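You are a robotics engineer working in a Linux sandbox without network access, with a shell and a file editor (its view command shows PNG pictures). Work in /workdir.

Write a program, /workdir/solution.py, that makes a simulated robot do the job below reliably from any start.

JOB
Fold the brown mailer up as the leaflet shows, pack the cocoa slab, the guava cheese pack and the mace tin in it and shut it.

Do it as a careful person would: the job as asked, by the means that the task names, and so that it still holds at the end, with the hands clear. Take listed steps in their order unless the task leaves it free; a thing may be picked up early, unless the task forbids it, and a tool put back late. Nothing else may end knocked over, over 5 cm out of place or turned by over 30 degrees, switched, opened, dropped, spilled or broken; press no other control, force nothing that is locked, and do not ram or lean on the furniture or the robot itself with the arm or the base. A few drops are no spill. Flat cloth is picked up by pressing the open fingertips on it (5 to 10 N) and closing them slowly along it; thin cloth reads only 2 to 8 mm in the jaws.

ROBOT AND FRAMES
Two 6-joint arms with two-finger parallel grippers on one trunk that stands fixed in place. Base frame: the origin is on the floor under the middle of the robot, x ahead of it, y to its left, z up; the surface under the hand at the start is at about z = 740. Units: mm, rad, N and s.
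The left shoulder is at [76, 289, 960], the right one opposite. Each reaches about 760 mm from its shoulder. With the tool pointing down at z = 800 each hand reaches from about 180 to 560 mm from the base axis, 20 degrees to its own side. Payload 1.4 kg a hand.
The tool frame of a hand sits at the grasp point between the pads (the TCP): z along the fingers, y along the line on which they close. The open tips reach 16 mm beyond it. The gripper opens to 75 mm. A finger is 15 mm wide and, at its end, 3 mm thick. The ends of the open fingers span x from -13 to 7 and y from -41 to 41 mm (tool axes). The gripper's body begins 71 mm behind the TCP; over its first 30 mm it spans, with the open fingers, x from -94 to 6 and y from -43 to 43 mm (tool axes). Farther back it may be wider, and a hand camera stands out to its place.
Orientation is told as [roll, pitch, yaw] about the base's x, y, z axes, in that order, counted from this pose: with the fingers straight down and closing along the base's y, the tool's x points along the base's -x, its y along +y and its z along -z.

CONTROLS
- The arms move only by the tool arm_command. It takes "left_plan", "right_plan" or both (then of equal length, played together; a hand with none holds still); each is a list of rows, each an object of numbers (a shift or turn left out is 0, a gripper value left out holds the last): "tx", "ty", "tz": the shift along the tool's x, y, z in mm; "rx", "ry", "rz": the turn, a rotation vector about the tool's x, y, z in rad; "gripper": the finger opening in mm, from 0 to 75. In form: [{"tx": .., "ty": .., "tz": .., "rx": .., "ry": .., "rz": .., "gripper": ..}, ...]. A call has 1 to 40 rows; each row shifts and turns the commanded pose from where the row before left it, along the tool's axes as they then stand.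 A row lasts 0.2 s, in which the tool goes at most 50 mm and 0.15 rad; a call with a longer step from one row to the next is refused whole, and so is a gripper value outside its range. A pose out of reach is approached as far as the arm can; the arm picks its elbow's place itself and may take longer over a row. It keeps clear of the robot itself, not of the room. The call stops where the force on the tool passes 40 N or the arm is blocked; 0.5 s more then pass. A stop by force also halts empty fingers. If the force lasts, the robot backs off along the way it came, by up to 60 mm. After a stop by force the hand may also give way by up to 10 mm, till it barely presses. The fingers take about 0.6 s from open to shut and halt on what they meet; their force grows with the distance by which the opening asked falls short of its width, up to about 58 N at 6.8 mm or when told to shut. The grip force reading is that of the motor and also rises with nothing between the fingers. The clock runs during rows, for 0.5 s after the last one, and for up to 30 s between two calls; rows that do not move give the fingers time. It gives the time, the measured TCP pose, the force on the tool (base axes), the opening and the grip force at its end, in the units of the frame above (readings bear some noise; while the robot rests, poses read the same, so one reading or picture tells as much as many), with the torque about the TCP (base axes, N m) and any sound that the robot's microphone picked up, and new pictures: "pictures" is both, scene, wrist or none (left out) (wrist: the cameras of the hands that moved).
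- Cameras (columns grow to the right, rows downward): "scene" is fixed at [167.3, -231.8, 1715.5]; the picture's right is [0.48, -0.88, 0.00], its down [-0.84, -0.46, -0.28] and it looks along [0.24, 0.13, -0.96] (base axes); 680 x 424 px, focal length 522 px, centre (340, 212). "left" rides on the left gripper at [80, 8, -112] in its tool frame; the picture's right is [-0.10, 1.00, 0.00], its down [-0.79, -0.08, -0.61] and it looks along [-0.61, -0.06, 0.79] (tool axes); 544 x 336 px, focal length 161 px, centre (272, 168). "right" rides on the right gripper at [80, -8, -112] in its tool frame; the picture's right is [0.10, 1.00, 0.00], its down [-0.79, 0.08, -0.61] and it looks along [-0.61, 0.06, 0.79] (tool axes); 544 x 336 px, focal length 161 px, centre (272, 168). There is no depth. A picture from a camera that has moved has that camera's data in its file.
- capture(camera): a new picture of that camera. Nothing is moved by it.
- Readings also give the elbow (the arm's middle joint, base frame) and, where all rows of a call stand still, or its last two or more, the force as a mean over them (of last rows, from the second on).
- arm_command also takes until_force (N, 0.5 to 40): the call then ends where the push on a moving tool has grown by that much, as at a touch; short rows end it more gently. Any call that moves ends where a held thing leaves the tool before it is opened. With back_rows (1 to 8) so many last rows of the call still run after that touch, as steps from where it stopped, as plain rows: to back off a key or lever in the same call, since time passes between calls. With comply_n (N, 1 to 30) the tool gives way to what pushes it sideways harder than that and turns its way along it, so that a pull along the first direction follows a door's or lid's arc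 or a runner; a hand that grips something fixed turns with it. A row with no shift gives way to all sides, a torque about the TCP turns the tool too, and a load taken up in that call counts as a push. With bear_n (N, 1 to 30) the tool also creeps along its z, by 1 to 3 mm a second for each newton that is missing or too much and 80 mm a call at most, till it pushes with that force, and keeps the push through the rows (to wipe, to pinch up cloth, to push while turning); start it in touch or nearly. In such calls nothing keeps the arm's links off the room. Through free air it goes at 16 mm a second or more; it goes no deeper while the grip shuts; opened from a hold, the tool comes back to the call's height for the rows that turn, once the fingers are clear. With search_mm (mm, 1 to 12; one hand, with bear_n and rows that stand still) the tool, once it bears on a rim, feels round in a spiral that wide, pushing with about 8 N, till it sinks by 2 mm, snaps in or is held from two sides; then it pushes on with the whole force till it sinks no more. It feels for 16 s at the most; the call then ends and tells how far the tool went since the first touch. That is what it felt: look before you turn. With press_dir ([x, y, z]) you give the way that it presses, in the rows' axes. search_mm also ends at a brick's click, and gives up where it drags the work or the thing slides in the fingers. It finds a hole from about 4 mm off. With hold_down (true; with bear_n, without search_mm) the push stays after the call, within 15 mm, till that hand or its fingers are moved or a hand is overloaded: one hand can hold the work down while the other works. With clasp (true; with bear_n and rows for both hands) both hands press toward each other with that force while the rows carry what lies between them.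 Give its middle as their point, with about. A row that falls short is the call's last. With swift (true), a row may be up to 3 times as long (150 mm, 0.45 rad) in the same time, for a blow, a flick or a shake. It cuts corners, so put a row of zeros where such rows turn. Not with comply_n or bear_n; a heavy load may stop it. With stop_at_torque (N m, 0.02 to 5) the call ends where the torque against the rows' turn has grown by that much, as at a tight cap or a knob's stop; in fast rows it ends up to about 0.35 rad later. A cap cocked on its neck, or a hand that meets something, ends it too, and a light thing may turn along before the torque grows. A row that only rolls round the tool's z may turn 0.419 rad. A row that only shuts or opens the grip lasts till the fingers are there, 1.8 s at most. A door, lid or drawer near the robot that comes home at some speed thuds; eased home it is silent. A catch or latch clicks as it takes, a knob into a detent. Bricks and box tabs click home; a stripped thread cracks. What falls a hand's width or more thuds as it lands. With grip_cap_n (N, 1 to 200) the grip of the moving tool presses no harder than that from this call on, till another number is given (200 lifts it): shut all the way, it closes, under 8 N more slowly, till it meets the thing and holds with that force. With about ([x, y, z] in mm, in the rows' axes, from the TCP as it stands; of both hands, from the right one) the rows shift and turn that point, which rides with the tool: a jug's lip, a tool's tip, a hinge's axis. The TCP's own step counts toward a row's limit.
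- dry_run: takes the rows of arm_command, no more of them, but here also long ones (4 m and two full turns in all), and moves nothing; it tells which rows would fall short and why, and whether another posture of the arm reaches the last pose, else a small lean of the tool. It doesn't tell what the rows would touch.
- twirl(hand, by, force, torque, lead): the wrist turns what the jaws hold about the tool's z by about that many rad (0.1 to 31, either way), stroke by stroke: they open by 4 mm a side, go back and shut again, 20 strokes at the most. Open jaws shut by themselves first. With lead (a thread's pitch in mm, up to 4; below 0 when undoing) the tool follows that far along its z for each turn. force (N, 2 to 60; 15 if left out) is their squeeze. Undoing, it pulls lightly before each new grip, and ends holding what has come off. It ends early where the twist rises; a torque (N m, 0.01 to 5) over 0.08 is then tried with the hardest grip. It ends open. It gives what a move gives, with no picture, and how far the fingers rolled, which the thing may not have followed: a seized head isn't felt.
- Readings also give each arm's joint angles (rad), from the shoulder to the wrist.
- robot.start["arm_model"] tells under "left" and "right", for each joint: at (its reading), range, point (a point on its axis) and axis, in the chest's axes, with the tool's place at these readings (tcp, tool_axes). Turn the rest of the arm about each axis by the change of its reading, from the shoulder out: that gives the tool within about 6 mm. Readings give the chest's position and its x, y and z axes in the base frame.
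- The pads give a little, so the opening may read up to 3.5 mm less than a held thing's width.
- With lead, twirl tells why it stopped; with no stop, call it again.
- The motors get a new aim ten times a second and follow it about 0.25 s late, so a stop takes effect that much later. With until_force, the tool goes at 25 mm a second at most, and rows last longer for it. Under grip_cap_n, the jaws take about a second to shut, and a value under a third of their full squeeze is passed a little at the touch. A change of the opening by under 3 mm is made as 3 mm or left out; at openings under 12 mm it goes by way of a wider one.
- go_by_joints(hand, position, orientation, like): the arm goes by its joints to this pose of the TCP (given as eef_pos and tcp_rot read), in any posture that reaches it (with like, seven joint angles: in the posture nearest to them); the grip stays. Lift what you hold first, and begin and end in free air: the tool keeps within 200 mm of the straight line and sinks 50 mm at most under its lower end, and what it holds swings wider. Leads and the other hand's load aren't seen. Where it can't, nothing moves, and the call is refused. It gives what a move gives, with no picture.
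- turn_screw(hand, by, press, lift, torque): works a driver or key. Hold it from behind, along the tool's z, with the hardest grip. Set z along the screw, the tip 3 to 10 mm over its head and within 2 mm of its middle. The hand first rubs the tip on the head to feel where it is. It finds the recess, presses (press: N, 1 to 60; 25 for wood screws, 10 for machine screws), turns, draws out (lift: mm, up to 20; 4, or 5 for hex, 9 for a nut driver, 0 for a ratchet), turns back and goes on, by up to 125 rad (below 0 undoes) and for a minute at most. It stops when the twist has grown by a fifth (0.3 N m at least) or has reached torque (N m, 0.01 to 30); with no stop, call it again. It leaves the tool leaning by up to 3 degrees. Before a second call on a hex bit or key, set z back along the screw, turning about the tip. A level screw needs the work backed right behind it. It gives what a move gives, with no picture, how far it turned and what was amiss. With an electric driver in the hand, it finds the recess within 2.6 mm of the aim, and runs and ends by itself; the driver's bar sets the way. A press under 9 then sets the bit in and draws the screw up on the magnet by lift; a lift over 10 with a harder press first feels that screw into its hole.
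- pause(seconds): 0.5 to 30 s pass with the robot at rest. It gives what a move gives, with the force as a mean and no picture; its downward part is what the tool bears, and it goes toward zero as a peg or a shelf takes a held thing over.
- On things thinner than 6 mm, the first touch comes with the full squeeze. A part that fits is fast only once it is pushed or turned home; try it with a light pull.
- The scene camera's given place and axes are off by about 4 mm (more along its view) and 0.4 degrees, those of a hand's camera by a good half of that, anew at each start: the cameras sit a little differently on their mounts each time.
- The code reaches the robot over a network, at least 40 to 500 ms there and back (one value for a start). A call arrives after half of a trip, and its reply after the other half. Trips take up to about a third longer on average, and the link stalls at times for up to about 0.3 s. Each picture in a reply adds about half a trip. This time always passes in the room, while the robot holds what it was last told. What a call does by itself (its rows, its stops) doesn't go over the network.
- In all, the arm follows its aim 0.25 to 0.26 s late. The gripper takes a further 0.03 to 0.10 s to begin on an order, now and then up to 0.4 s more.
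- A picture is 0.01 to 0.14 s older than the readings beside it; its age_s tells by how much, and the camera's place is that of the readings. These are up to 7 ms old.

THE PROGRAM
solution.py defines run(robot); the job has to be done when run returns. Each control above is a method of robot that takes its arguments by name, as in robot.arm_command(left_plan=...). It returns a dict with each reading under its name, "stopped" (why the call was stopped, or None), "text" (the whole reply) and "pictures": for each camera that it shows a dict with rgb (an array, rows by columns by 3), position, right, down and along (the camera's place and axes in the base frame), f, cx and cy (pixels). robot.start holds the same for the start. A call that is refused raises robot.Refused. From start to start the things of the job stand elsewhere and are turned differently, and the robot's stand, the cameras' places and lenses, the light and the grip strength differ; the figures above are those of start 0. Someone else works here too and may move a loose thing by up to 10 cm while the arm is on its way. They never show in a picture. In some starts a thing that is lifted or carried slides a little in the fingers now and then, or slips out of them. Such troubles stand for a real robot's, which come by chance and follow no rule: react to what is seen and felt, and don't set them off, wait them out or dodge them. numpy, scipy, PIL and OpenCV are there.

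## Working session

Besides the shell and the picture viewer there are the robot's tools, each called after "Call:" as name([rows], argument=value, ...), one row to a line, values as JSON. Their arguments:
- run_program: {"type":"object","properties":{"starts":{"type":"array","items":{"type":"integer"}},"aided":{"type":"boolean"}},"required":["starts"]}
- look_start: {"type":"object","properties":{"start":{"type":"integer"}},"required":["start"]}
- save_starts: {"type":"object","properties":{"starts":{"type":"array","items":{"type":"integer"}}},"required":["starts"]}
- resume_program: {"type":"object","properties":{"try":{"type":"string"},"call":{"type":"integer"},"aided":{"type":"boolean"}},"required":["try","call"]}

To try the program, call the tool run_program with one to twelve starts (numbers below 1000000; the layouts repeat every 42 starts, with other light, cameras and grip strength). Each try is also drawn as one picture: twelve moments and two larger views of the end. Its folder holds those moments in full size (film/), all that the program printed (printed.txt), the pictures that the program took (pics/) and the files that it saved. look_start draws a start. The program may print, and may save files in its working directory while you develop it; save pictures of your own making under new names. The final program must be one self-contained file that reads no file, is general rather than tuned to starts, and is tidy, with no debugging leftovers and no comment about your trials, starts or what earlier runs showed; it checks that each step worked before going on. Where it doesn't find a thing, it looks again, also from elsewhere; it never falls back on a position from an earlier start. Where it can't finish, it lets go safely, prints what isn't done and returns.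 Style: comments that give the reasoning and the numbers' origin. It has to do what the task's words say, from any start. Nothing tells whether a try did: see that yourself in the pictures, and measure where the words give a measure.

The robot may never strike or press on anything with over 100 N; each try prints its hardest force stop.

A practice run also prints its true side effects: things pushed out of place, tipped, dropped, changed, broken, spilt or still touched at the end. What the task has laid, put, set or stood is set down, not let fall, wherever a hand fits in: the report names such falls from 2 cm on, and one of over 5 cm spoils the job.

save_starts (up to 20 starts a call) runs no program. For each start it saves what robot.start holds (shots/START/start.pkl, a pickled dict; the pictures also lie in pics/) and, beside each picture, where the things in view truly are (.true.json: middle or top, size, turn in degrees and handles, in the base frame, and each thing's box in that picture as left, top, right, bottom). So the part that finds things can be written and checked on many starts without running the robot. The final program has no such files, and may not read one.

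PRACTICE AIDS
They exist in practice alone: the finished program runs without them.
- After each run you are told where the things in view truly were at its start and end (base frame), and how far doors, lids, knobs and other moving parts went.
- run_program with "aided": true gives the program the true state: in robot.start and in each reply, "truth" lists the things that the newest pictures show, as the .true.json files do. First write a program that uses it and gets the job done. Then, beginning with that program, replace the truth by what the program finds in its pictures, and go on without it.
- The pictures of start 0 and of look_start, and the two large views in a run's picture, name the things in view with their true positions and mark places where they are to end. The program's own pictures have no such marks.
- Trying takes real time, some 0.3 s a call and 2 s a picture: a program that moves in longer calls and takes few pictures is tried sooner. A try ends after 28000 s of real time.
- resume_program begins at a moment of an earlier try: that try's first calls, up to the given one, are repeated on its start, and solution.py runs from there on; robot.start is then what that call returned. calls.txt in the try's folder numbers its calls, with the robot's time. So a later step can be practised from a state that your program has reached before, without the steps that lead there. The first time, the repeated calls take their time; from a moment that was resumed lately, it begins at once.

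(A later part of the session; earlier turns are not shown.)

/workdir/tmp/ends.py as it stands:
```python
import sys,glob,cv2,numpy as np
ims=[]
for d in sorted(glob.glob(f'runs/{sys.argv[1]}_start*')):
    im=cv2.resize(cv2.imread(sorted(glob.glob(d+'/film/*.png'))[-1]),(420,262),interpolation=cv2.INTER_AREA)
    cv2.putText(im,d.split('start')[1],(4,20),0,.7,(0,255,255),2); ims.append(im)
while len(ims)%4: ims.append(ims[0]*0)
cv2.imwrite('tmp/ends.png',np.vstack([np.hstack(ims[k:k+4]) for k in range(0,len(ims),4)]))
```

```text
truly, parts that move: brown mailer right front ear turns from 90 (shut) to 0 (open) degrees: -0 at the start, -56.8 to 141.9 on the way, 89.4 at the end; brown mailer right outer wall turns from 90 (shut) to 0 (open) degrees: -0 at the start, -0 to 90.4 on the way, 89.6 at the end; brown mailer right wall top turns from 90 (shut) to 0 (open) degrees: -0 at the start, -0 to 98.4 on the way, 89.1 at the end; brown mailer right inner wall turns from 90 (shut) to 0 (open) degrees: -0 at the start, -0 to 112.1 on the way, 90.3 at the end; brown mailer front wall turns from 90 (shut) to 0 (open) degrees: 0 at the start, 0 to 154.5 on the way, 89.2 at the end; brown mailer right back ear turns from 90 (shut) to 0 (open) degrees: 0 at the start, -30 to 172 on the way, 89.5 at the end; brown mailer back wall turns from 90 (shut) to 0 (open) degrees: -0 at the start, -0 to 148.8 on the way, 91.2 at the end; brown mailer left front ear turns from 90 (shut) to 0 (open) degrees: -0 at the start, -56.8 to 139.7 on the way, 89.4 at the end
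The mailer is folded, packed and shut.

start 526: the program ran to its end; ended at 1034 s after 460 calls; force stops 0; side effects: none; picture: runs/100_start526/film.png
truly, at the start (base frame, mm): brown mailer middle [489.0, -30.0, 741.0], turned 41.0 degrees; cocoa slab middle [651.0, 362.0, 748.0], turned 72.0 degrees; brown mailer inside top [486.0, -27.0, 743.0], turned 41.0 degrees; guava cheese pack middle [300.0, 380.0, 748.0], turned 39.0 degrees; mace tin middle [468.0, -304.0, 748.0], turned 169.0 degrees; brown mailer left inner wall middle [348.0, -153.0, 741.0], turned to -0.0 degrees (shut 90.0, open 0.0); brown mailer left wall top middle [374.0, -130.0, 741.0], turned to -0.0 degrees (shut 90.0, open 0.0); brown mailer left back ear middle [357.0, -35.0, 741.0], turned to 0.0 degrees (shut 90.0, open 0.0); brown mailer left outer wall middle [401.0, -106.0, 741.0], turned to -0.0 degrees (shut 90.0, open 0.0); brown mailer tuck flap middle [328.0, 154.0, 741.0], turned to -0.0 degrees (shut 90.0, open 0.0); brown mailer right lid wing middle [452.0, 158.0, 741.0], turned to 0.0 degrees (shut 90.0, open 0.0); brown mailer left lid wing middle [307.0, 32.0, 741.0], turned to 0.0 degrees (shut 90.0, open 0.0); brown mailer lid middle [379.0, 95.0, 741.0], turned to -0.0 degrees (shut 90.0, open 0.0); brown mailer left front ear middle [466.0, -160.0, 741.0], turned to -0.0 degrees (shut 90.0, open 0.0); brown mailer back wall middle [434.0, 33.0, 741.0], turned to -0.0 degrees (shut 90.0, open 0.0); brown mailer right back ear middle [512.0, 99.0, 741.0], turned to 0.0 degrees (shut 90.0, open 0.0)
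truly, at the end (base frame, mm): mace tin middle [395.0, 5.0, 783.0], turned -93.0 degrees; brown mailer left wall top middle [401.0, 85.0, 807.0], turned to 88.1 degrees (shut 90.0, open 0.0); brown mailer right wall top middle [391.0, -75.0, 807.0], turned to 87.9 degrees (shut 90.0, open 0.0); brown mailer left outer wall middle [401.0, 89.0, 774.0], turned to 89.6 degrees (shut 90.0, open 0.0); brown mailer left inner wall middle [401.0, 82.0, 775.0], turned to 91.3 degrees (shut 90.0, open 0.0); brown mailer left lid wing middle [402.0, 75.0, 781.0], turned to 95.5 degrees (shut 90.0, open 0.0); brown mailer right outer wall middle [390.0, -78.0, 774.0], turned to 89.6 degrees (shut 90.0, open 0.0); brown mailer right front ear middle [361.0, -73.0, 773.0], turned to 89.4 degrees (shut 90.0, open 0.0); brown mailer right inner wall middle [391.0, -71.0, 775.0], turned to 91.4 degrees (shut 90.0, open 0.0); brown mailer right lid wing middle [393.0, -64.0, 781.0], turned to 95.4 degrees (shut 90.0, open 0.0); brown mailer lid middle [396.0, 5.0, 804.0], turned to 91.5 degrees (shut 90.0, open 0.0); brown mailer front wall middle [344.0, 9.0, 774.0], turned to 89.2 degrees (shut 90.0, open 0.0); brown mailer tuck flap middle [347.0, 9.0, 773.0], turned to 88.1 degrees (shut 90.0, open 0.0); brown mailer back wall middle [446.0, 2.0, 774.0], turned to 91.1 degrees (shut 90.0, open 0.0)
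truly, parts that move: brown mailer left inner wall turns from 90 (shut) to 0 (open) degrees: -0 at the start, -0 to 110.3 on the way, 91.3 at the end; brown mailer left wall top turns from 90 (shut) to 0 (open) degrees: -0 at the start, -0 to 98.8 on the way, 88.1 at the end; brown mailer left back ear turns from 90 (shut) to 0 (open) degrees: 0 at the start, -36.5 to 156 on the way, 89.5 at the end; brown mailer left outer wall turns from 90 (shut) to 0 (open) degrees: -0 at the start, -0 to 90.4 on the way, 89.6 at the end; brown mailer tuck flap turns from 90 (shut) to 0 (open) degrees: -0 at the start, -0.6 to 124.1 on the way, 88.1 at the end; brown mailer right lid wing turns from 90 (shut) to 0 (open) degrees: 0 at the start, 0 to 172 on the way, 95.4 at the end; brown mailer left lid wing turns from 90 (shut) to 0 (open) degrees: 0 at the start, 0 to 172 on the way, 95.5 at the end; brown mailer lid turns from 90 (shut) to 0 (open) degrees: -0 at the start, -8.9 to 91.5 on the way, 91.5 at the end
The mailer is folded, packed and shut.

start 530: the program ran to its end; ended at 1033 s after 458 calls; force stops 0; side effects: none; picture: runs/100_start530/film.png
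truly, at the start (base frame, mm): brown mailer middle [461.0, -77.0, 741.0], turned 23.0 degrees; cocoa slab middle [282.0, 249.0, 748.0], turned 96.0 degrees; brown mailer inside top [460.0, -74.0, 743.0], turned 23.0 degrees; guava cheese pack middle [421.0, 274.0, 748.0], turned -122.0 degrees; mace tin middle [363.0, -482.0, 748.0], turned 142.0 degrees; brown mailer tuck flap middle [365.0, 148.0, 741.0], turned to -0.0 degrees (shut 90.0, open 0.0); brown mailer left lid wing middle [308.0, 38.0, 741.0], turned to 0.0 degrees (shut 90.0, open 0.0); brown mailer lid middle [396.0, 76.0, 741.0], turned to -0.0 degrees (shut 90.0, open 0.0); brown mailer left back ear middle [335.0, -42.0, 741.0], turned to 0.0 degrees (shut 90.0, open 0.0); brown mailer back wall middle [428.0, 0.0, 741.0], turned to -0.0 degrees (shut 90.0, open 0.0); brown mailer right lid wing middle [484.0, 113.0, 741.0], turned to 0.0 degrees (shut 90.0, open 0.0); brown mailer left inner wall middle [289.0, -151.0, 741.0], turned to -0.0 degrees (shut 90.0, open 0.0); brown mailer left wall top middle [322.0, -137.0, 741.0], turned to -0.0 degrees (shut 90.0, open 0.0); brown mailer left outer wall middle [355.0, -123.0, 741.0], turned to -0.0 degrees (shut 90.0, open 0.0); brown mailer left front ear middle [399.0, -193.0, 741.0], turned to -0.0 degrees (shut 90.0, open 0.0); brown mailer right back ear middle [523.0, 39.0, 741.0], turned to 0.0 degrees (shut 90.0, open 0.0)
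truly, at the end (base frame, mm): mace tin middle [383.0, 5.0, 783.0], turned -90.0 degrees; brown mailer left wall top middle [384.0, 86.0, 807.0], turned to 88.8 degrees (shut 90.0, open 0.0); brown mailer right wall top middle [384.0, -74.0, 807.0], turned to 88.7 degrees (shut 90.0, open 0.0); brown mailer left outer wall middle [384.0, 89.0, 774.0], turned to 89.6 degrees (shut 90.0, open 0.0); brown mailer left inner wall middle [384.0, 82.0, 775.0], turned to 90.6 degrees (shut 90.0, open 0.0); brown mailer left lid wing middle [386.0, 76.0, 781.0], turned to 95.3 degrees (shut 90.0, open 0.0); brown mailer right outer wall middle [384.0, -78.0, 774.0], turned to 89.6 degrees (shut 90.0, open 0.0); brown mailer right front ear middle [355.0, -74.0, 773.0], turned to 89.4 degrees (shut 90.0, open 0.0); brown mailer right inner wall middle [384.0, -70.0, 775.0], turned to 90.6 degrees (shut 90.0, open 0.0); brown mailer right lid wing middle [386.0, -64.0, 780.0], turned to 95.1 degrees (shut 90.0, open 0.0); brown mailer lid middle [384.0, 6.0, 804.0], turned to 91.5 degrees (shut 90.0, open 0.0); brown mailer front wall middle [332.0, 6.0, 774.0], turned to 89.2 degrees (shut 90.0, open 0.0); brown mailer tuck flap middle [335.0, 6.0, 773.0], turned to 88.1 degrees (shut 90.0, open 0.0); brown mailer back wall middle [435.0, 6.0, 774.0], turned to 91.2 degrees (shut 90.0, open 0.0)
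truly, parts that move: brown mailer tuck flap turns from 90 (shut) to 0 (open) degrees: -0 at the start, -0.9 to 130.2 on the way, 88.1 at the end; brown mailer left lid wing turns from 90 (shut) to 0 (open) degrees: 0 at the start, 0 to 172 on the way, 95.3 at the end; brown mailer lid turns from 90 (shut) to 0 (open) degrees: -0 at the start, -8.6 to 91.5 on the way, 91.5 at the end; brown mailer left back ear turns from 90 (shut) to 0 (open) degrees: 0 at the start, -43.5 to 159.4 on the way, 89.5 at the end; brown mailer back wall turns from 90 (shut) to 0 (open) degrees: -0 at the start, -0 to 152.2 on the way, 91.2 at the end; brown mailer right lid wing turns from 90 (shut) to 0 (open) degrees: 0 at the start, 0 to 172 on the way, 95.1 at the end; brown mailer left inner wall turns from 90 (shut) to 0 (open) degrees: -0 at the start, -0 to 110.7 on the way, 90.6 at the end; brown mailer left wall top turns from 90 (shut) to 0 (open) degrees: -0 at the start, -0 to 99 on the way, 88.8 at the end
The mailer is folded, packed and shut.

start 534: the program ran to its end; ended at 1093 s after 483 calls; force stops 0; side effects: none; picture: runs/100_start534/film.png
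truly, at the start (base frame, mm): brown mailer middle [496.0, 20.0, 741.0], turned 92.0 degrees; cocoa slab middle [577.0, 376.0, 748.0], turned -164.0 degrees; brown mailer inside top [492.0, 20.0, 743.0], turned 92.0 degrees; guava cheese pack middle [654.0, 248.0, 748.0], turned 31.0 degrees; mace tin middle [374.0, -177.0, 748.0], turned -115.0 degrees; brown mailer left lid wing middle [334.0, -83.0, 741.0], turned to 0.0 degrees (shut 90.0, open 0.0); brown mailer left back ear middle [418.0, -86.0, 741.0], turned to 0.0 degrees (shut 90.0, open 0.0); brown mailer lid middle [330.0, 13.0, 741.0], turned to -0.0 degrees (shut 90.0, open 0.0); brown mailer tuck flap middle [251.0, 10.0, 741.0], turned to -0.0 degrees (shut 90.0, open 0.0); brown mailer back wall middle [412.0, 17.0, 741.0], turned to -0.0 degrees (shut 90.0, open 0.0); brown mailer left outer wall middle [501.0, -96.0, 741.0], turned to -0.0 degrees (shut 90.0, open 0.0); brown mailer right lid wing middle [326.0, 109.0, 741.0], turned to 0.0 degrees (shut 90.0, open 0.0); brown mailer left wall top middle [502.0, -132.0, 741.0], turned to -0.0 degrees (shut 90.0, open 0.0); brown mailer left inner wall middle [504.0, -167.0, 741.0], turned to -0.0 degrees (shut 90.0, open 0.0); brown mailer right back ear middle [409.0, 119.0, 741.0], turned to 0.0 degrees (shut 90.0, open 0.0); brown mailer right wall top middle [490.0, 172.0, 741.0], turned to -0.0 degrees (shut 90.0, open 0.0)
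truly, at the end (base frame, mm): mace tin middle [414.0, 6.0, 783.0], turned -91.0 degrees; brown mailer left wall top middle [412.0, 83.0, 807.0], turned to 88.7 degrees (shut 90.0, open 0.0); brown mailer left outer wall middle [412.0, 86.0, 774.0], turned to 89.6 degrees (shut 90.0, open 0.0); brown mailer right wall top middle [409.0, -78.0, 807.0], turned to 87.2 degrees (shut 90.0, open 0.0); brown mailer left inner wall middle [412.0, 79.0, 775.0], turned to 90.6 degrees (shut 90.0, open 0.0); brown mailer left lid wing middle [414.0, 72.0, 781.0], turned to 95.3 degrees (shut 90.0, open 0.0); brown mailer right outer wall middle [409.0, -81.0, 774.0], turned to 89.6 degrees (shut 90.0, open 0.0); brown mailer right front ear middle [380.0, -77.0, 773.0], turned to 89.4 degrees (shut 90.0, open 0.0); brown mailer right inner wall middle [409.0, -74.0, 775.0], turned to 92.1 degrees (shut 90.0, open 0.0); brown mailer lid middle [411.0, 3.0, 804.0], turned to 91.5 degrees (shut 90.0, open 0.0); brown mailer front wall middle [359.0, 4.0, 774.0], turned to 89.2 degrees (shut 90.0, open 0.0); brown mailer tuck flap middle [362.0, 4.0, 773.0], turned to 88.1 degrees (shut 90.0, open 0.0); brown mailer back wall middle [461.0, 2.0, 774.0], turned to 91.2 degrees (shut 90.0, open 0.0)
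truly, parts that move: brown mailer left lid wing turns from 90 (shut) to 0 (open) degrees: 0 at the start, 0 to 172 on the way, 95.3 at the end; brown mailer left back ear turns from 90 (shut) to 0 (open) degrees: 0 at the start, -37.4 to 157.9 on the way, 89.5 at the end; brown mailer lid turns from 90 (shut) to 0 (open) degrees: -0 at the start, -9.2 to 91.5 on the way, 91.5 at the end; brown mailer tuck flap turns from 90 (shut) to 0 (open) degrees: -0 at the start, -1.2 to 124.5 on the way, 88.1 at the end; brown mailer back wall turns from 90 (shut) to 0 (open) degrees: -0 at the start, -0 to 150.6 on the way, 91.2 at the end; brown mailer left outer wall turns from 90 (shut) to 0 (open) degrees: -0 at the start, -0 to 90.4 on the way, 89.6 at the end; brown mailer right lid wing turns from 90 (shut) to 0 (open) degrees: 0 at the start, 0 to 172 on the way, 95.4 at the end; brown mailer left wall top turns from 90 (shut) to 0 (open) degrees: -0 at the start, -0 to 98.9 on the way, 88.7 at the end
The mailer is folded, packed and shut.

start 538: the program ran to its end; ended at 982 s after 433 calls; force stops 0; side effects: none; picture: runs/100_start538/film.png
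truly, at the start (base frame, mm): brown mailer middle [341.0, 49.0, 741.0], turned -81.0 degrees; cocoa slab middle [543.0, 255.0, 748.0], turned -61.0 degrees; brown mailer inside top [345.0, 50.0, 743.0], turned -81.0 degrees; guava cheese pack middle [552.0, 411.0, 748.0], turned -31.0 degrees; mace tin middle [595.0, -233.0, 748.0], turned -163.0 degrees; brown mailer left inner wall middle [313.0, 234.0, 741.0], turned to -0.0 degrees (shut 90.0, open 0.0); brown mailer right front ear middle [276.0, -65.0, 741.0], turned to -0.0 degrees (shut 90.0, open 0.0); brown mailer left wall top middle [318.0, 199.0, 741.0], turned to -0.0 degrees (shut 90.0, open 0.0); brown mailer left outer wall middle [324.0, 164.0, 741.0], turned to -0.0 degrees (shut 90.0, open 0.0); brown mailer right outer wall middle [359.0, -65.0, 741.0], turned to -0.0 degrees (shut 90.0, open 0.0); brown mailer front wall middle [259.0, 36.0, 741.0], turned to 0.0 degrees (shut 90.0, open 0.0); brown mailer right wall top middle [365.0, -101.0, 741.0], turned to -0.0 degrees (shut 90.0, open 0.0); brown mailer left front ear middle [244.0, 138.0, 741.0], turned to -0.0 degrees (shut 90.0, open 0.0); brown mailer right inner wall middle [370.0, -135.0, 741.0], turned to -0.0 degrees (shut 90.0, open 0.0); brown mailer left back ear middle [407.0, 164.0, 741.0], turned to 0.0 degrees (shut 90.0, open 0.0); brown mailer right back ear middle [439.0, -39.0, 741.0], turned to 0.0 degrees (shut 90.0, open 0.0)
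truly, at the end (base frame, mm): brown mailer middle [400.0, 4.0, 741.0], turned -92.0 degrees; mace tin middle [404.0, 1.0, 783.0], turned -93.0 degrees; brown mailer left wall top middle [403.0, 84.0, 807.0], turned to 88.2 degrees (shut 90.0, open 0.0); brown mailer right wall top middle [397.0, -76.0, 807.0], turned to 88.1 degrees (shut 90.0, open 0.0); brown mailer left outer wall middle [403.0, 88.0, 774.0], turned to 89.6 degrees (shut 90.0, open 0.0); brown mailer left inner wall middle [402.0, 81.0, 775.0], turned to 91.1 degrees (shut 90.0, open 0.0); brown mailer right outer wall middle [397.0, -79.0, 774.0], turned to 89.6 degrees (shut 90.0, open 0.0); brown mailer left lid wing middle [404.0, 74.0, 781.0], turned to 95.4 degrees (shut 90.0, open 0.0); brown mailer right front ear middle [367.0, -75.0, 773.0], turned to 89.4 degrees (shut 90.0, open 0.0); brown mailer right inner wall middle [397.0, -72.0, 775.0], turned to 91.3 degrees (shut 90.0, open 0.0); brown mailer lid middle [400.0, 4.0, 804.0], turned to 91.5 degrees (shut 90.0, open 0.0); brown mailer front wall middle [348.0, 6.0, 774.0], turned to 89.2 degrees (shut 90.0, open 0.0); brown mailer tuck flap middle [351.0, 6.0, 773.0], turned to 88.1 degrees (shut 90.0, open 0.0); brown mailer back wall middle [450.0, 2.0, 774.0], turned to 91.2 degrees (shut 90.0, open 0.0)
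truly, parts that move: brown mailer left inner wall turns from 90 (shut) to 0 (open) degrees: -0 at the start, -0 to 109.8 on the way, 91.1 at the end; brown mailer right front ear turns from 90 (shut) to 0 (open) degrees: -0 at the start, -50.8 to 141.8 on the way, 89.4 at the end; brown mailer left wall top turns from 90 (shut) to 0 (open) degrees: -0 at the start, -0 to 98.8 on the way, 88.2 at the end; brown mailer left outer wall turns from 90 (shut) to 0 (open) degrees: -0 at the start, -0 to 90.4 on the way, 89.6 at the end; brown mailer right outer wall turns from 90 (shut) to 0 (open) degrees: -0 at the start, -0 to 90.4 on the way, 89.6 at the end; brown mailer front wall turns from 90 (shut) to 0 (open) degrees: 0 at the start, 0 to 152.7 on the way, 89.2 at the end; brown mailer right wall top turns from 90 (shut) to 0 (open) degrees: -0 at the start, -0 to 98.6 on the way, 88.1 at the end; brown mailer left front ear turns from 90 (shut) to 0 (open) degrees: -0 at the start, -50.8 to 139 on the way, 89.4 at the end
The mailer is folded, packed and shut.

start 539: the program ran to its end; ended at 1133 s after 477 calls; force stops 0; side effects: none; picture: runs/100_start539/film.png
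truly, at the start (base frame, mm): brown mailer middle [491.0, -168.0, 741.0], turned 44.0 degrees; cocoa slab middle [563.0, 426.0, 748.0], turned -103.0 degrees; brown mailer inside top [489.0, -166.0, 743.0], turned 44.0 degrees; guava cheese pack middle [587.0, 198.0, 748.0], turned -150.0 degrees; mace tin middle [495.0, -403.0, 748.0], turned -118.0 degrees; brown mailer left lid wing middle [307.0, -117.0, 741.0], turned to 0.0 degrees (shut 90.0, open 0.0); brown mailer left back ear middle [360.0, -181.0, 741.0], turned to 0.0 degrees (shut 90.0, open 0.0); brown mailer lid middle [375.0, -49.0, 741.0], turned to -0.0 degrees (shut 90.0, open 0.0); brown mailer back wall middle [432.0, -108.0, 741.0], turned to -0.0 degrees (shut 90.0, open 0.0); brown mailer left outer wall middle [409.0, -250.0, 741.0], turned to -0.0 degrees (shut 90.0, open 0.0); brown mailer left wall top middle [383.0, -275.0, 741.0], turned to -0.0 degrees (shut 90.0, open 0.0); brown mailer tuck flap middle [320.0, 7.0, 741.0], turned to -0.0 degrees (shut 90.0, open 0.0); brown mailer left inner wall middle [358.0, -299.0, 741.0], turned to -0.0 degrees (shut 90.0, open 0.0); brown mailer right lid wing middle [444.0, 17.0, 741.0], turned to 0.0 degrees (shut 90.0, open 0.0); brown mailer left front ear middle [476.0, -299.0, 741.0], turned to -0.0 degrees (shut 90.0, open 0.0); brown mailer right back ear middle [507.0, -38.0, 741.0], turned to 0.0 degrees (shut 90.0, open 0.0)
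truly, at the end (base frame, mm): mace tin middle [390.0, -5.0, 783.0], turned -94.0 degrees; brown mailer right wall top middle [389.0, -88.0, 807.0], turned to 89.9 degrees (shut 90.0, open 0.0); brown mailer left wall top middle [396.0, 72.0, 807.0], turned to 89.8 degrees (shut 90.0, open 0.0); brown mailer right outer wall middle [389.0, -92.0, 774.0], turned to 89.6 degrees (shut 90.0, open 0.0); brown mailer left outer wall middle [396.0, 75.0, 774.0], turned to 89.6 degrees (shut 90.0, open 0.0); brown mailer right front ear middle [360.0, -87.0, 773.0], turned to 89.4 degrees (shut 90.0, open 0.0); brown mailer right inner wall middle [389.0, -84.0, 775.0], turned to 89.5 degrees (shut 90.0, open 0.0); brown mailer left inner wall middle [396.0, 68.0, 775.0], turned to 89.5 degrees (shut 90.0, open 0.0); brown mailer left lid wing middle [397.0, 61.0, 781.0], turned to 96.4 degrees (shut 90.0, open 0.0); brown mailer lid middle [393.0, -8.0, 804.0], turned to 91.5 degrees (shut 90.0, open 0.0); brown mailer front wall middle [341.0, -6.0, 774.0], turned to 89.2 degrees (shut 90.0, open 0.0); brown mailer tuck flap middle [344.0, -6.0, 773.0], turned to 88.1 degrees (shut 90.0, open 0.0); brown mailer back wall middle [443.0, -10.0, 774.0], turned to 91.2 degrees (shut 90.0, open 0.0)
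truly, parts that move: brown mailer left lid wing turns from 90 (shut) to 0 (open) degrees: 0 at the start, 0 to 172 on the way, 96.4 at the end; brown mailer left back ear turns from 90 (shut) to 0 (open) degrees: 0 at the start, -30.1 to 156.5 on the way, 89.4 at the end; brown mailer lid turns from 90 (shut) to 0 (open) degrees: -0 at the start, -9.9 to 91.5 on the way, 91.5 at the end; brown mailer back wall turns from 90 (shut) to 0 (open) degrees: -0 at the start, -0.1 to 148.8 on the way, 91.2 at the end; brown mailer left outer wall turns from 90 (shut) to 0 (open) degrees: -0 at the start, -0 to 90.4 on the way, 89.6 at the end; brown mailer left wall top turns from 90 (shut) to 0 (open) degrees: -0 at the start, -0 to 99.1 on the way, 89.8 at the end; brown mailer tuck flap turns from 90 (shut) to 0 (open) degrees: -0 at the start, -0.5 to 115.4 on the way, 88.1 at the end; brown mailer left inner wall turns from 90 (shut) to 0 (open) degrees: -0 at the start, -0 to 110.1 on the way, 89.5 at the end
The mailer is folded, packed and shut.

start 541: the program ran to its end; ended at 972 s after 442 calls; force stops 0; side effects: none; picture: runs/100_start541/film.png
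truly, at the start (base frame, mm): brown mailer middle [313.0, -20.0, 741.0], turned -78.0 degrees; cocoa slab middle [287.0, 393.0, 748.0], turned -164.0 degrees; brown mailer inside top [317.0, -19.0, 743.0], turned -78.0 degrees; guava cheese pack middle [417.0, 202.0, 748.0], turned -132.0 degrees; mace tin middle [294.0, -333.0, 748.0], turned -162.0 degrees; brown mailer front wall middle [232.0, -36.0, 741.0], turned to 0.0 degrees (shut 90.0, open 0.0); brown mailer right front ear middle [253.0, -137.0, 741.0], turned to -0.0 degrees (shut 90.0, open 0.0); brown mailer left inner wall middle [276.0, 163.0, 741.0], turned to -0.0 degrees (shut 90.0, open 0.0); brown mailer right outer wall middle [337.0, -133.0, 741.0], turned to -0.0 degrees (shut 90.0, open 0.0); brown mailer left wall top middle [283.0, 129.0, 741.0], turned to -0.0 degrees (shut 90.0, open 0.0); brown mailer left back ear middle [374.0, 97.0, 741.0], turned to 0.0 degrees (shut 90.0, open 0.0); brown mailer left outer wall middle [290.0, 94.0, 741.0], turned to -0.0 degrees (shut 90.0, open 0.0); brown mailer right wall top middle [344.0, -169.0, 741.0], turned to -0.0 degrees (shut 90.0, open 0.0); brown mailer left front ear middle [212.0, 64.0, 741.0], turned to -0.0 degrees (shut 90.0, open 0.0); brown mailer back wall middle [396.0, -3.0, 741.0], turned to -0.0 degrees (shut 90.0, open 0.0); brown mailer right back ear middle [415.0, -104.0, 741.0], turned to 0.0 degrees (shut 90.0, open 0.0)
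truly, at the end (base frame, mm): mace tin middle [392.0, 4.0, 783.0], turned -88.0 degrees; brown mailer left wall top middle [385.0, 85.0, 807.0], turned to 90.3 degrees (shut 90.0, open 0.0); brown mailer right wall top middle [390.0, -75.0, 807.0], turned to 89.1 degrees (shut 90.0, open 0.0); brown mailer left outer wall middle [385.0, 89.0, 774.0], turned to 89.6 degrees (shut 90.0, open 0.0); brown mailer left inner wall middle [385.0, 82.0, 775.0], turned to 89.0 degrees (shut 90.0, open 0.0); brown mailer right outer wall middle [390.0, -78.0, 774.0], turned to 89.6 degrees (shut 90.0, open 0.0); brown mailer left lid wing middle [387.0, 75.0, 781.0], turned to 95.4 degrees (shut 90.0, open 0.0); brown mailer right front ear middle [361.0, -76.0, 773.0], turned to 89.4 degrees (shut 90.0, open 0.0); brown mailer right inner wall middle [390.0, -71.0, 775.0], turned to 90.3 degrees (shut 90.0, open 0.0); brown mailer lid middle [388.0, 5.0, 804.0], turned to 91.5 degrees (shut 90.0, open 0.0); brown mailer front wall middle [336.0, 4.0, 774.0], turned to 89.2 degrees (shut 90.0, open 0.0); brown mailer tuck flap middle [339.0, 4.0, 773.0], turned to 88.1 degrees (shut 90.0, open 0.0); brown mailer back wall middle [438.0, 7.0, 774.0], turned to 91.2 degrees (shut 90.0, open 0.0); leaflet middle [707.0, -62.0, 873.0], turned -110.0 degrees
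truly, parts that move: brown mailer front wall turns from 90 (shut) to 0 (open) degrees: 0 at the start, 0 to 154.4 on the way, 89.2 at the end; brown mailer right front ear turns from 90 (shut) to 0 (open) degrees: -0 at the start, -56.4 to 142 on the way, 89.4 at the end; brown mailer left inner wall turns from 90 (shut) to 0 (open) degrees: -0 at the start, -0 to 110.4 on the way, 89 at the end; brown mailer right outer wall turns from 90 (shut) to 0 (open) degrees: -0 at the start, -0 to 90.4 on the way, 89.6 at the end; brown mailer left wall top turns from 90 (shut) to 0 (open) degrees: -0 at the start, -0 to 99.1 on the way, 90.3 at the end; brown mailer left back ear turns from 90 (shut) to 0 (open) degrees: 0 at the start, -46.5 to 159.1 on the way, 89.5 at the end; brown mailer left outer wall turns from 90 (shut) to 0 (open) degrees: -0 at the start, -0 to 90.4 on the way, 89.6 at the end; brown mailer right wall top turns from 90 (shut) to 0 (open) degrees: -0 at the start, -0 to 98.8 on the way, 89.1 at the end
The mailer is folded, packed and shut.

start 542: the program ran to its end; ended at 1095 s after 473 calls; force stops 1, the hardest at 40 N; side effects: none; picture: runs/100_start542/film.png
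truly, at the start (base frame, mm): brown mailer middle [456.0, 106.0, 741.0], turned -179.0 degrees; cocoa slab middle [336.0, 235.0, 748.0], turned 34.0 degrees; brown mailer inside top [456.0, 102.0, 743.0], turned -179.0 degrees; guava cheese pack middle [394.0, 431.0, 748.0], turned -116.0 degrees; mace tin middle [413.0, -268.0, 748.0], turned 81.0 degrees; brown mailer right back ear middle [355.0, 20.0, 741.0], turned to 0.0 degrees (shut 90.0, open 0.0); brown mailer right lid wing middle [364.0, -63.0, 741.0], turned to 0.0 degrees (shut 90.0, open 0.0); brown mailer right inner wall middle [269.0, 101.0, 741.0], turned to -0.0 degrees (shut 90.0, open 0.0); brown mailer right wall top middle [304.0, 102.0, 741.0], turned to -0.0 degrees (shut 90.0, open 0.0); brown mailer right outer wall middle [340.0, 103.0, 741.0], turned to -0.0 degrees (shut 90.0, open 0.0); brown mailer right front ear middle [351.0, 185.0, 741.0], turned to -0.0 degrees (shut 90.0, open 0.0); brown mailer front wall middle [453.0, 189.0, 741.0], turned to 0.0 degrees (shut 90.0, open 0.0); brown mailer back wall middle [458.0, 21.0, 741.0], turned to -0.0 degrees (shut 90.0, open 0.0); brown mailer lid middle [460.0, -61.0, 741.0], turned to -0.0 degrees (shut 90.0, open 0.0); brown mailer tuck flap middle [462.0, -139.0, 741.0], turned to -0.0 degrees (shut 90.0, open 0.0); brown mailer left front ear middle [556.0, 191.0, 741.0], turned to -0.0 degrees (shut 90.0, open 0.0)
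truly, at the end (base frame, mm): brown mailer middle [398.0, 10.0, 741.0], turned -89.0 degrees; mace tin middle [399.0, 12.0, 783.0], turned 91.0 degrees; brown mailer left wall top middle [396.0, 90.0, 807.0], turned to 89.8 degrees (shut 90.0, open 0.0); brown mailer left outer wall middle [396.0, 94.0, 774.0], turned to 89.6 degrees (shut 90.0, open 0.0); brown mailer right wall top middle [400.0, -70.0, 806.0], turned to 90.5 degrees (shut 90.0, open 0.0); brown mailer left inner wall middle [396.0, 87.0, 775.0], turned to 89.6 degrees (shut 90.0, open 0.0); brown mailer left lid wing middle [398.0, 80.0, 781.0], turned to 95.4 degrees (shut 90.0, open 0.0); brown mailer right outer wall middle [400.0, -73.0, 774.0], turned to 89.6 degrees (shut 90.0, open 0.0); brown mailer right front ear middle [370.0, -71.0, 773.0], turned to 89.4 degrees (shut 90.0, open 0.0); brown mailer right inner wall middle [399.0, -66.0, 775.0], turned to 88.9 degrees (shut 90.0, open 0.0); brown mailer right lid wing middle [401.0, -59.0, 781.0], turned to 95.5 degrees (shut 90.0, open 0.0); brown mailer lid middle [398.0, 10.0, 804.0], turned to 91.5 degrees (shut 90.0, open 0.0); brown mailer front wall middle [346.0, 9.0, 774.0], turned to 89.2 degrees (shut 90.0, open 0.0); brown mailer tuck flap middle [349.0, 9.0, 773.0], turned to 88.1 degrees (shut 90.0, open 0.0); brown mailer back wall middle [449.0, 11.0, 774.0], turned to 91.2 degrees (shut 90.0, open 0.0)
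truly, parts that move: brown mailer right back ear turns from 90 (shut) to 0 (open) degrees: 0 at the start, -34 to 172 on the way, 89.5 at the end; brown mailer right lid wing turns from 90 (shut) to 0 (open) degrees: 0 at the start, 0 to 172 on the way, 95.5 at the end; brown mailer right inner wall turns from 90 (shut) to 0 (open) degrees: -0 at the start, -0 to 110.1 on the way, 88.9 at the end; brown mailer right wall top turns from 90 (shut) to 0 (open) degrees: -0 at the start, -0 to 98.9 on the way, 90.5 at the end; brown mailer right outer wall turns from 90 (shut) to 0 (open) degrees: -0 at the start, -0 to 90.4 on the way, 89.6 at the end; brown mailer right front ear turns from 90 (shut) to 0 (open) degrees: -0 at the start, -68.5 to 140.9 on the way, 89.4 at the end; brown mailer front wall turns from 90 (shut) to 0 (open) degrees: 0 at the start, 0 to 158.1 on the way, 89.2 at the end; brown mailer back wall turns from 90 (shut) to 0 (open) degrees: -0 at the start, -0 to 149.8 on the way, 91.2 at the end
The mailer is folded, packed and shut.

start 543: the program ran to its end; ended at 1163 s after 485 calls; force stops 0; side effects: none; picture: runs/100_start543/film.png
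truly, at the start (base frame, mm): brown mailer middle [384.0, -102.0, 741.0], turned 91.0 degrees; cocoa slab middle [400.0, 170.0, 748.0], turned -119.0 degrees; brown mailer inside top [380.0, -102.0, 743.0], turned 91.0 degrees; guava cheese pack middle [523.0, 63.0, 748.0], turned -173.0 degrees; mace tin middle [407.0, -417.0, 748.0], turned -161.0 degrees; brown mailer left wall top middle [388.0, -254.0, 741.0], turned to -0.0 degrees (shut 90.0, open 0.0); brown mailer left inner wall middle [389.0, -289.0, 741.0], turned to -0.0 degrees (shut 90.0, open 0.0); brown mailer left outer wall middle [387.0, -218.0, 741.0], turned to -0.0 degrees (shut 90.0, open 0.0); brown mailer left back ear middle [304.0, -207.0, 741.0], turned to 0.0 degrees (shut 90.0, open 0.0); brown mailer left front ear middle [469.0, -203.0, 741.0], turned to -0.0 degrees (shut 90.0, open 0.0); brown mailer left lid wing middle [220.0, -202.0, 741.0], turned to 0.0 degrees (shut 90.0, open 0.0); brown mailer back wall middle [300.0, -104.0, 741.0], turned to -0.0 degrees (shut 90.0, open 0.0); brown mailer lid middle [218.0, -106.0, 741.0], turned to -0.0 degrees (shut 90.0, open 0.0); brown mailer front wall middle [468.0, -100.0, 741.0], turned to 0.0 degrees (shut 90.0, open 0.0); brown mailer tuck flap middle [139.0, -108.0, 741.0], turned to -0.0 degrees (shut 90.0, open 0.0); brown mailer right back ear middle [299.0, -2.0, 741.0], turned to 0.0 degrees (shut 90.0, open 0.0)
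truly, at the end (base frame, mm): brown mailer middle [388.0, 2.0, 741.0], turned -89.0 degrees; mace tin middle [386.0, 3.0, 783.0], turned -88.0 degrees; brown mailer left wall top middle [386.0, 82.0, 807.0], turned to 87.4 degrees (shut 90.0, open 0.0); brown mailer right wall top middle [390.0, -79.0, 806.0], turned to 94.6 degrees (shut 90.0, open 0.0); brown mailer left outer wall middle [385.0, 85.0, 774.0], turned to 89.6 degrees (shut 90.0, open 0.0); brown mailer left inner wall middle [386.0, 78.0, 775.0], turned to 92.0 degrees (shut 90.0, open 0.0); brown mailer right outer wall middle [390.0, -82.0, 774.0], turned to 89.6 degrees (shut 90.0, open 0.0); brown mailer right front ear middle [360.0, -79.0, 773.0], turned to 89.4 degrees (shut 90.0, open 0.0); brown mailer left lid wing middle [388.0, 71.0, 781.0], turned to 96.1 degrees (shut 90.0, open 0.0); brown mailer right inner wall middle [389.0, -75.0, 774.0], turned to 84.8 degrees (shut 90.0, open 0.0); brown mailer lid middle [388.0, 2.0, 804.0], turned to 91.5 degrees (shut 90.0, open 0.0); brown mailer front wall middle [336.0, 0.0, 774.0], turned to 89.2 degrees (shut 90.0, open 0.0); brown mailer tuck flap middle [339.0, 0.0, 773.0], turned to 88.1 degrees (shut 90.0, open 0.0); brown mailer back wall middle [438.0, 3.0, 774.0], turned to 91.2 degrees (shut 90.0, open 0.0)
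truly, parts that move: brown mailer left wall top turns from 90 (shut) to 0 (open) degrees: -0 at the start, -0 to 98.4 on the way, 87.4 at the end; brown mailer left inner wall turns from 90 (shut) to 0 (open) degrees: -0 at the start, -0 to 110.3 on the way, 92 at the end; brown mailer left outer wall turns from 90 (shut) to 0 (open) degrees: -0 at the start, -0 to 90.4 on the way, 89.6 at the end; brown mailer left back ear turns from 90 (shut) to 0 (open) degrees: 0 at the start, -31.9 to 154.1 on the way, 89.5 at the end; brown mailer left front ear turns from 90 (shut) to 0 (open) degrees: -0 at the start, -64.9 to 139.8 on the way, 89.4 at the end; brown mailer left lid wing turns from 90 (shut) to 0 (open) degrees: 0 at the start, 0 to 172 on the way, 96.1 at the end; brown mailer back wall turns from 90 (shut) to 0 (open) degrees: -0 at the start, -0 to 149.2 on the way, 91.2 at the end; brown mailer lid turns from 90 (shut) to 0 (open) degrees: -0 at the start, -9.7 to 91.5 on the way, 91.5 at the end
The mailer is folded, packed and shut.

start 544: the program ran to its end; ended at 1098 s after 442 calls; force stops 0; side effects: none; picture: runs/100_start544/film.png
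truly, at the start (base frame, mm): brown mailer middle [386.0, -57.0, 741.0], turned -61.0 degrees; cocoa slab middle [393.0, 323.0, 748.0], turned -151.0 degrees; brown mailer inside top [389.0, -55.0, 743.0], turned -61.0 degrees; guava cheese pack middle [305.0, 199.0, 748.0], turned 107.0 degrees; mace tin middle [365.0, -352.0, 748.0], turned 178.0 degrees; brown mailer left inner wall middle [295.0, 106.0, 741.0], turned to -0.0 degrees (shut 90.0, open 0.0); brown mailer left wall top middle [312.0, 75.0, 741.0], turned to -0.0 degrees (shut 90.0, open 0.0); brown mailer left back ear middle [408.0, 72.0, 741.0], turned to 0.0 degrees (shut 90.0, open 0.0); brown mailer left outer wall middle [329.0, 44.0, 741.0], turned to -0.0 degrees (shut 90.0, open 0.0); brown mailer left lid wing middle [484.0, 107.0, 741.0], turned to 0.0 degrees (shut 90.0, open 0.0); brown mailer front wall middle [312.0, -98.0, 741.0], turned to 0.0 degrees (shut 90.0, open 0.0); brown mailer right front ear middle [363.0, -187.0, 741.0], turned to -0.0 degrees (shut 90.0, open 0.0); brown mailer left front ear middle [264.0, -8.0, 741.0], turned to -0.0 degrees (shut 90.0, open 0.0); brown mailer back wall middle [459.0, -16.0, 741.0], turned to -0.0 degrees (shut 90.0, open 0.0); brown mailer right outer wall middle [442.0, -159.0, 741.0], turned to -0.0 degrees (shut 90.0, open 0.0); brown mailer lid middle [531.0, 24.0, 741.0], turned to -0.0 degrees (shut 90.0, open 0.0)
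truly, at the end (base frame, mm): mace tin middle [391.0, -5.0, 783.0], turned -91.0 degrees; brown mailer left wall top middle [393.0, 76.0, 807.0], turned to 89.4 degrees (shut 90.0, open 0.0); brown mailer right wall top middle [391.0, -85.0, 807.0], turned to 89.3 degrees (shut 90.0, open 0.0); brown mailer left outer wall middle [393.0, 79.0, 774.0], turned to 89.6 degrees (shut 90.0, open 0.0); brown mailer right outer wall middle [391.0, -88.0, 774.0], turned to 89.6 degrees (shut 90.0, open 0.0); brown mailer right front ear middle [362.0, -84.0, 773.0], turned to 89.4 degrees (shut 90.0, open 0.0); brown mailer left inner wall middle [393.0, 72.0, 775.0], turned to 90.0 degrees (shut 90.0, open 0.0); brown mailer right inner wall middle [391.0, -81.0, 775.0], turned to 90.1 degrees (shut 90.0, open 0.0); brown mailer left lid wing middle [394.0, 65.0, 781.0], turned to 96.8 degrees (shut 90.0, open 0.0); brown mailer right lid wing middle [393.0, -73.0, 781.0], turned to 96.9 degrees (shut 90.0, open 0.0); brown mailer lid middle [392.0, -4.0, 804.0], turned to 91.5 degrees (shut 90.0, open 0.0); brown mailer front wall middle [340.0, -4.0, 774.0], turned to 89.2 degrees (shut 90.0, open 0.0); brown mailer tuck flap middle [343.0, -4.0, 773.0], turned to 88.1 degrees (shut 90.0, open 0.0); brown mailer back wall middle [443.0, -5.0, 774.0], turned to 91.2 degrees (shut 90.0, open 0.0)
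truly, parts that move: brown mailer left inner wall turns from 90 (shut) to 0 (open) degrees: -0 at the start, -0 to 110.9 on the way, 90 at the end; brown mailer left wall top turns from 90 (shut) to 0 (open) degrees: -0 at the start, -0 to 99 on the way, 89.4 at the end; brown mailer left back ear turns from 90 (shut) to 0 (open) degrees: 0 at the start, -36 to 159.1 on the way, 89.5 at the end; brown mailer left outer wall turns from 90 (shut) to 0 (open) degrees: -0 at the start, -0 to 90.4 on the way, 89.6 at the end; brown mailer left lid wing turns from 90 (shut) to 0 (open) degrees: 0 at the start, 0 to 172 on the way, 96.8 at the end; brown mailer front wall turns from 90 (shut) to 0 (open) degrees: 0 at the start, 0 to 157 on the way, 89.2 at the end; brown mailer right front ear turns from 90 (shut) to 0 (open) degrees: -0 at the start, -65.2 to 141.8 on the way, 89.4 at the end; brown mailer left front ear turns from 90 (shut) to 0 (open) degrees: -0 at the start, -65.2 to 138.7 on the way, 89.4 at the end
The mailer is folded, packed and shut.
```

```bash
cd /workdir && python3 tmp/ends.py 100 && cmp solution.py runs/100_start504/solution.py && echo same file; for s in 504 542; do awk 'NF>4' runs/100_start$s/calls.txt | head -5; done
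```

```text
same file
```

View /workdir/tmp/ends.png

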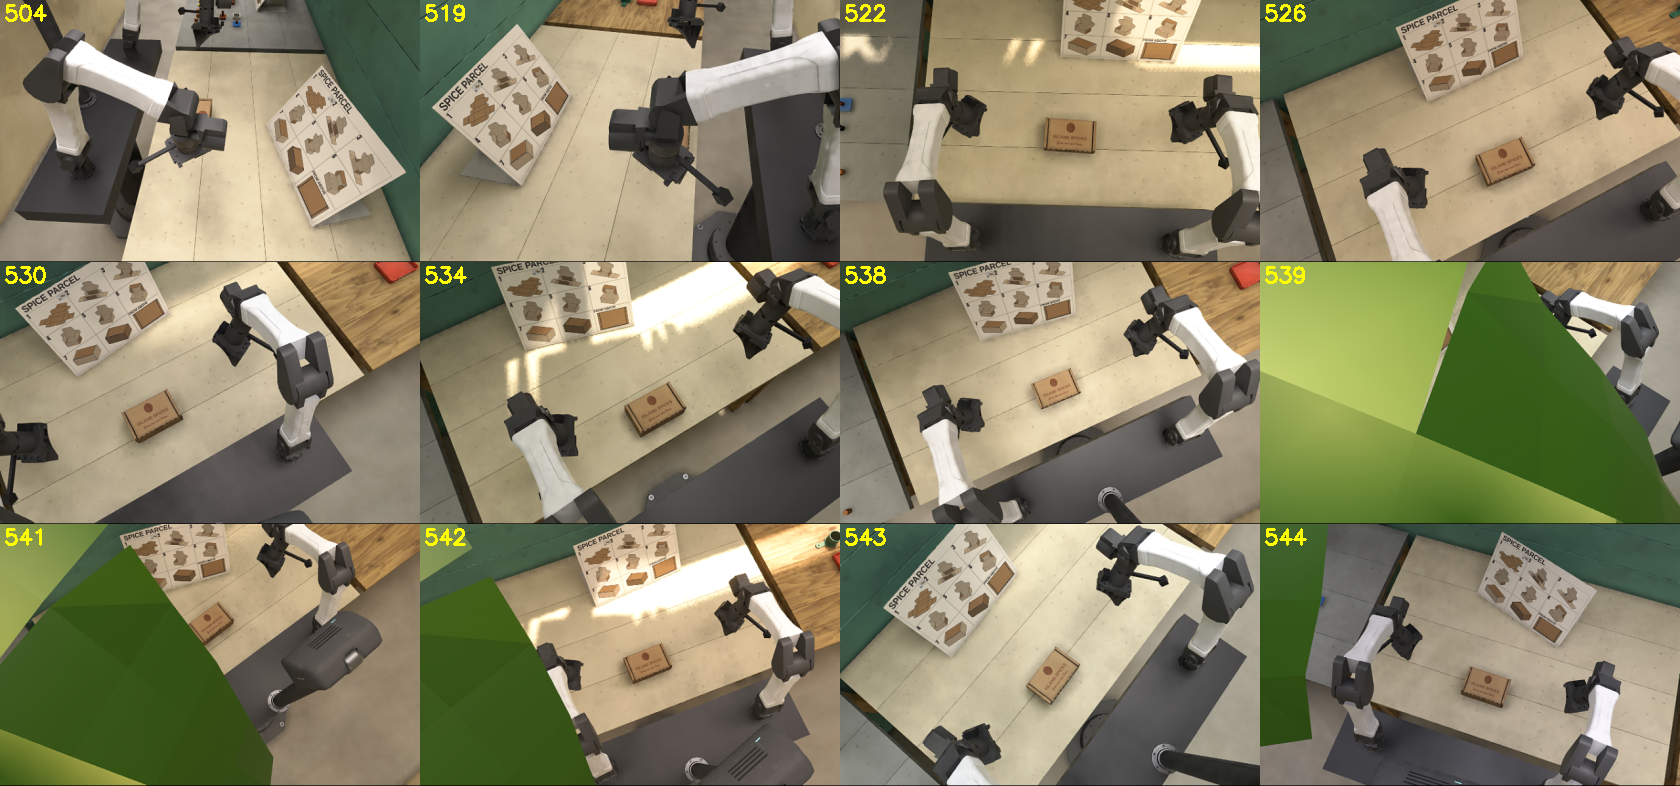

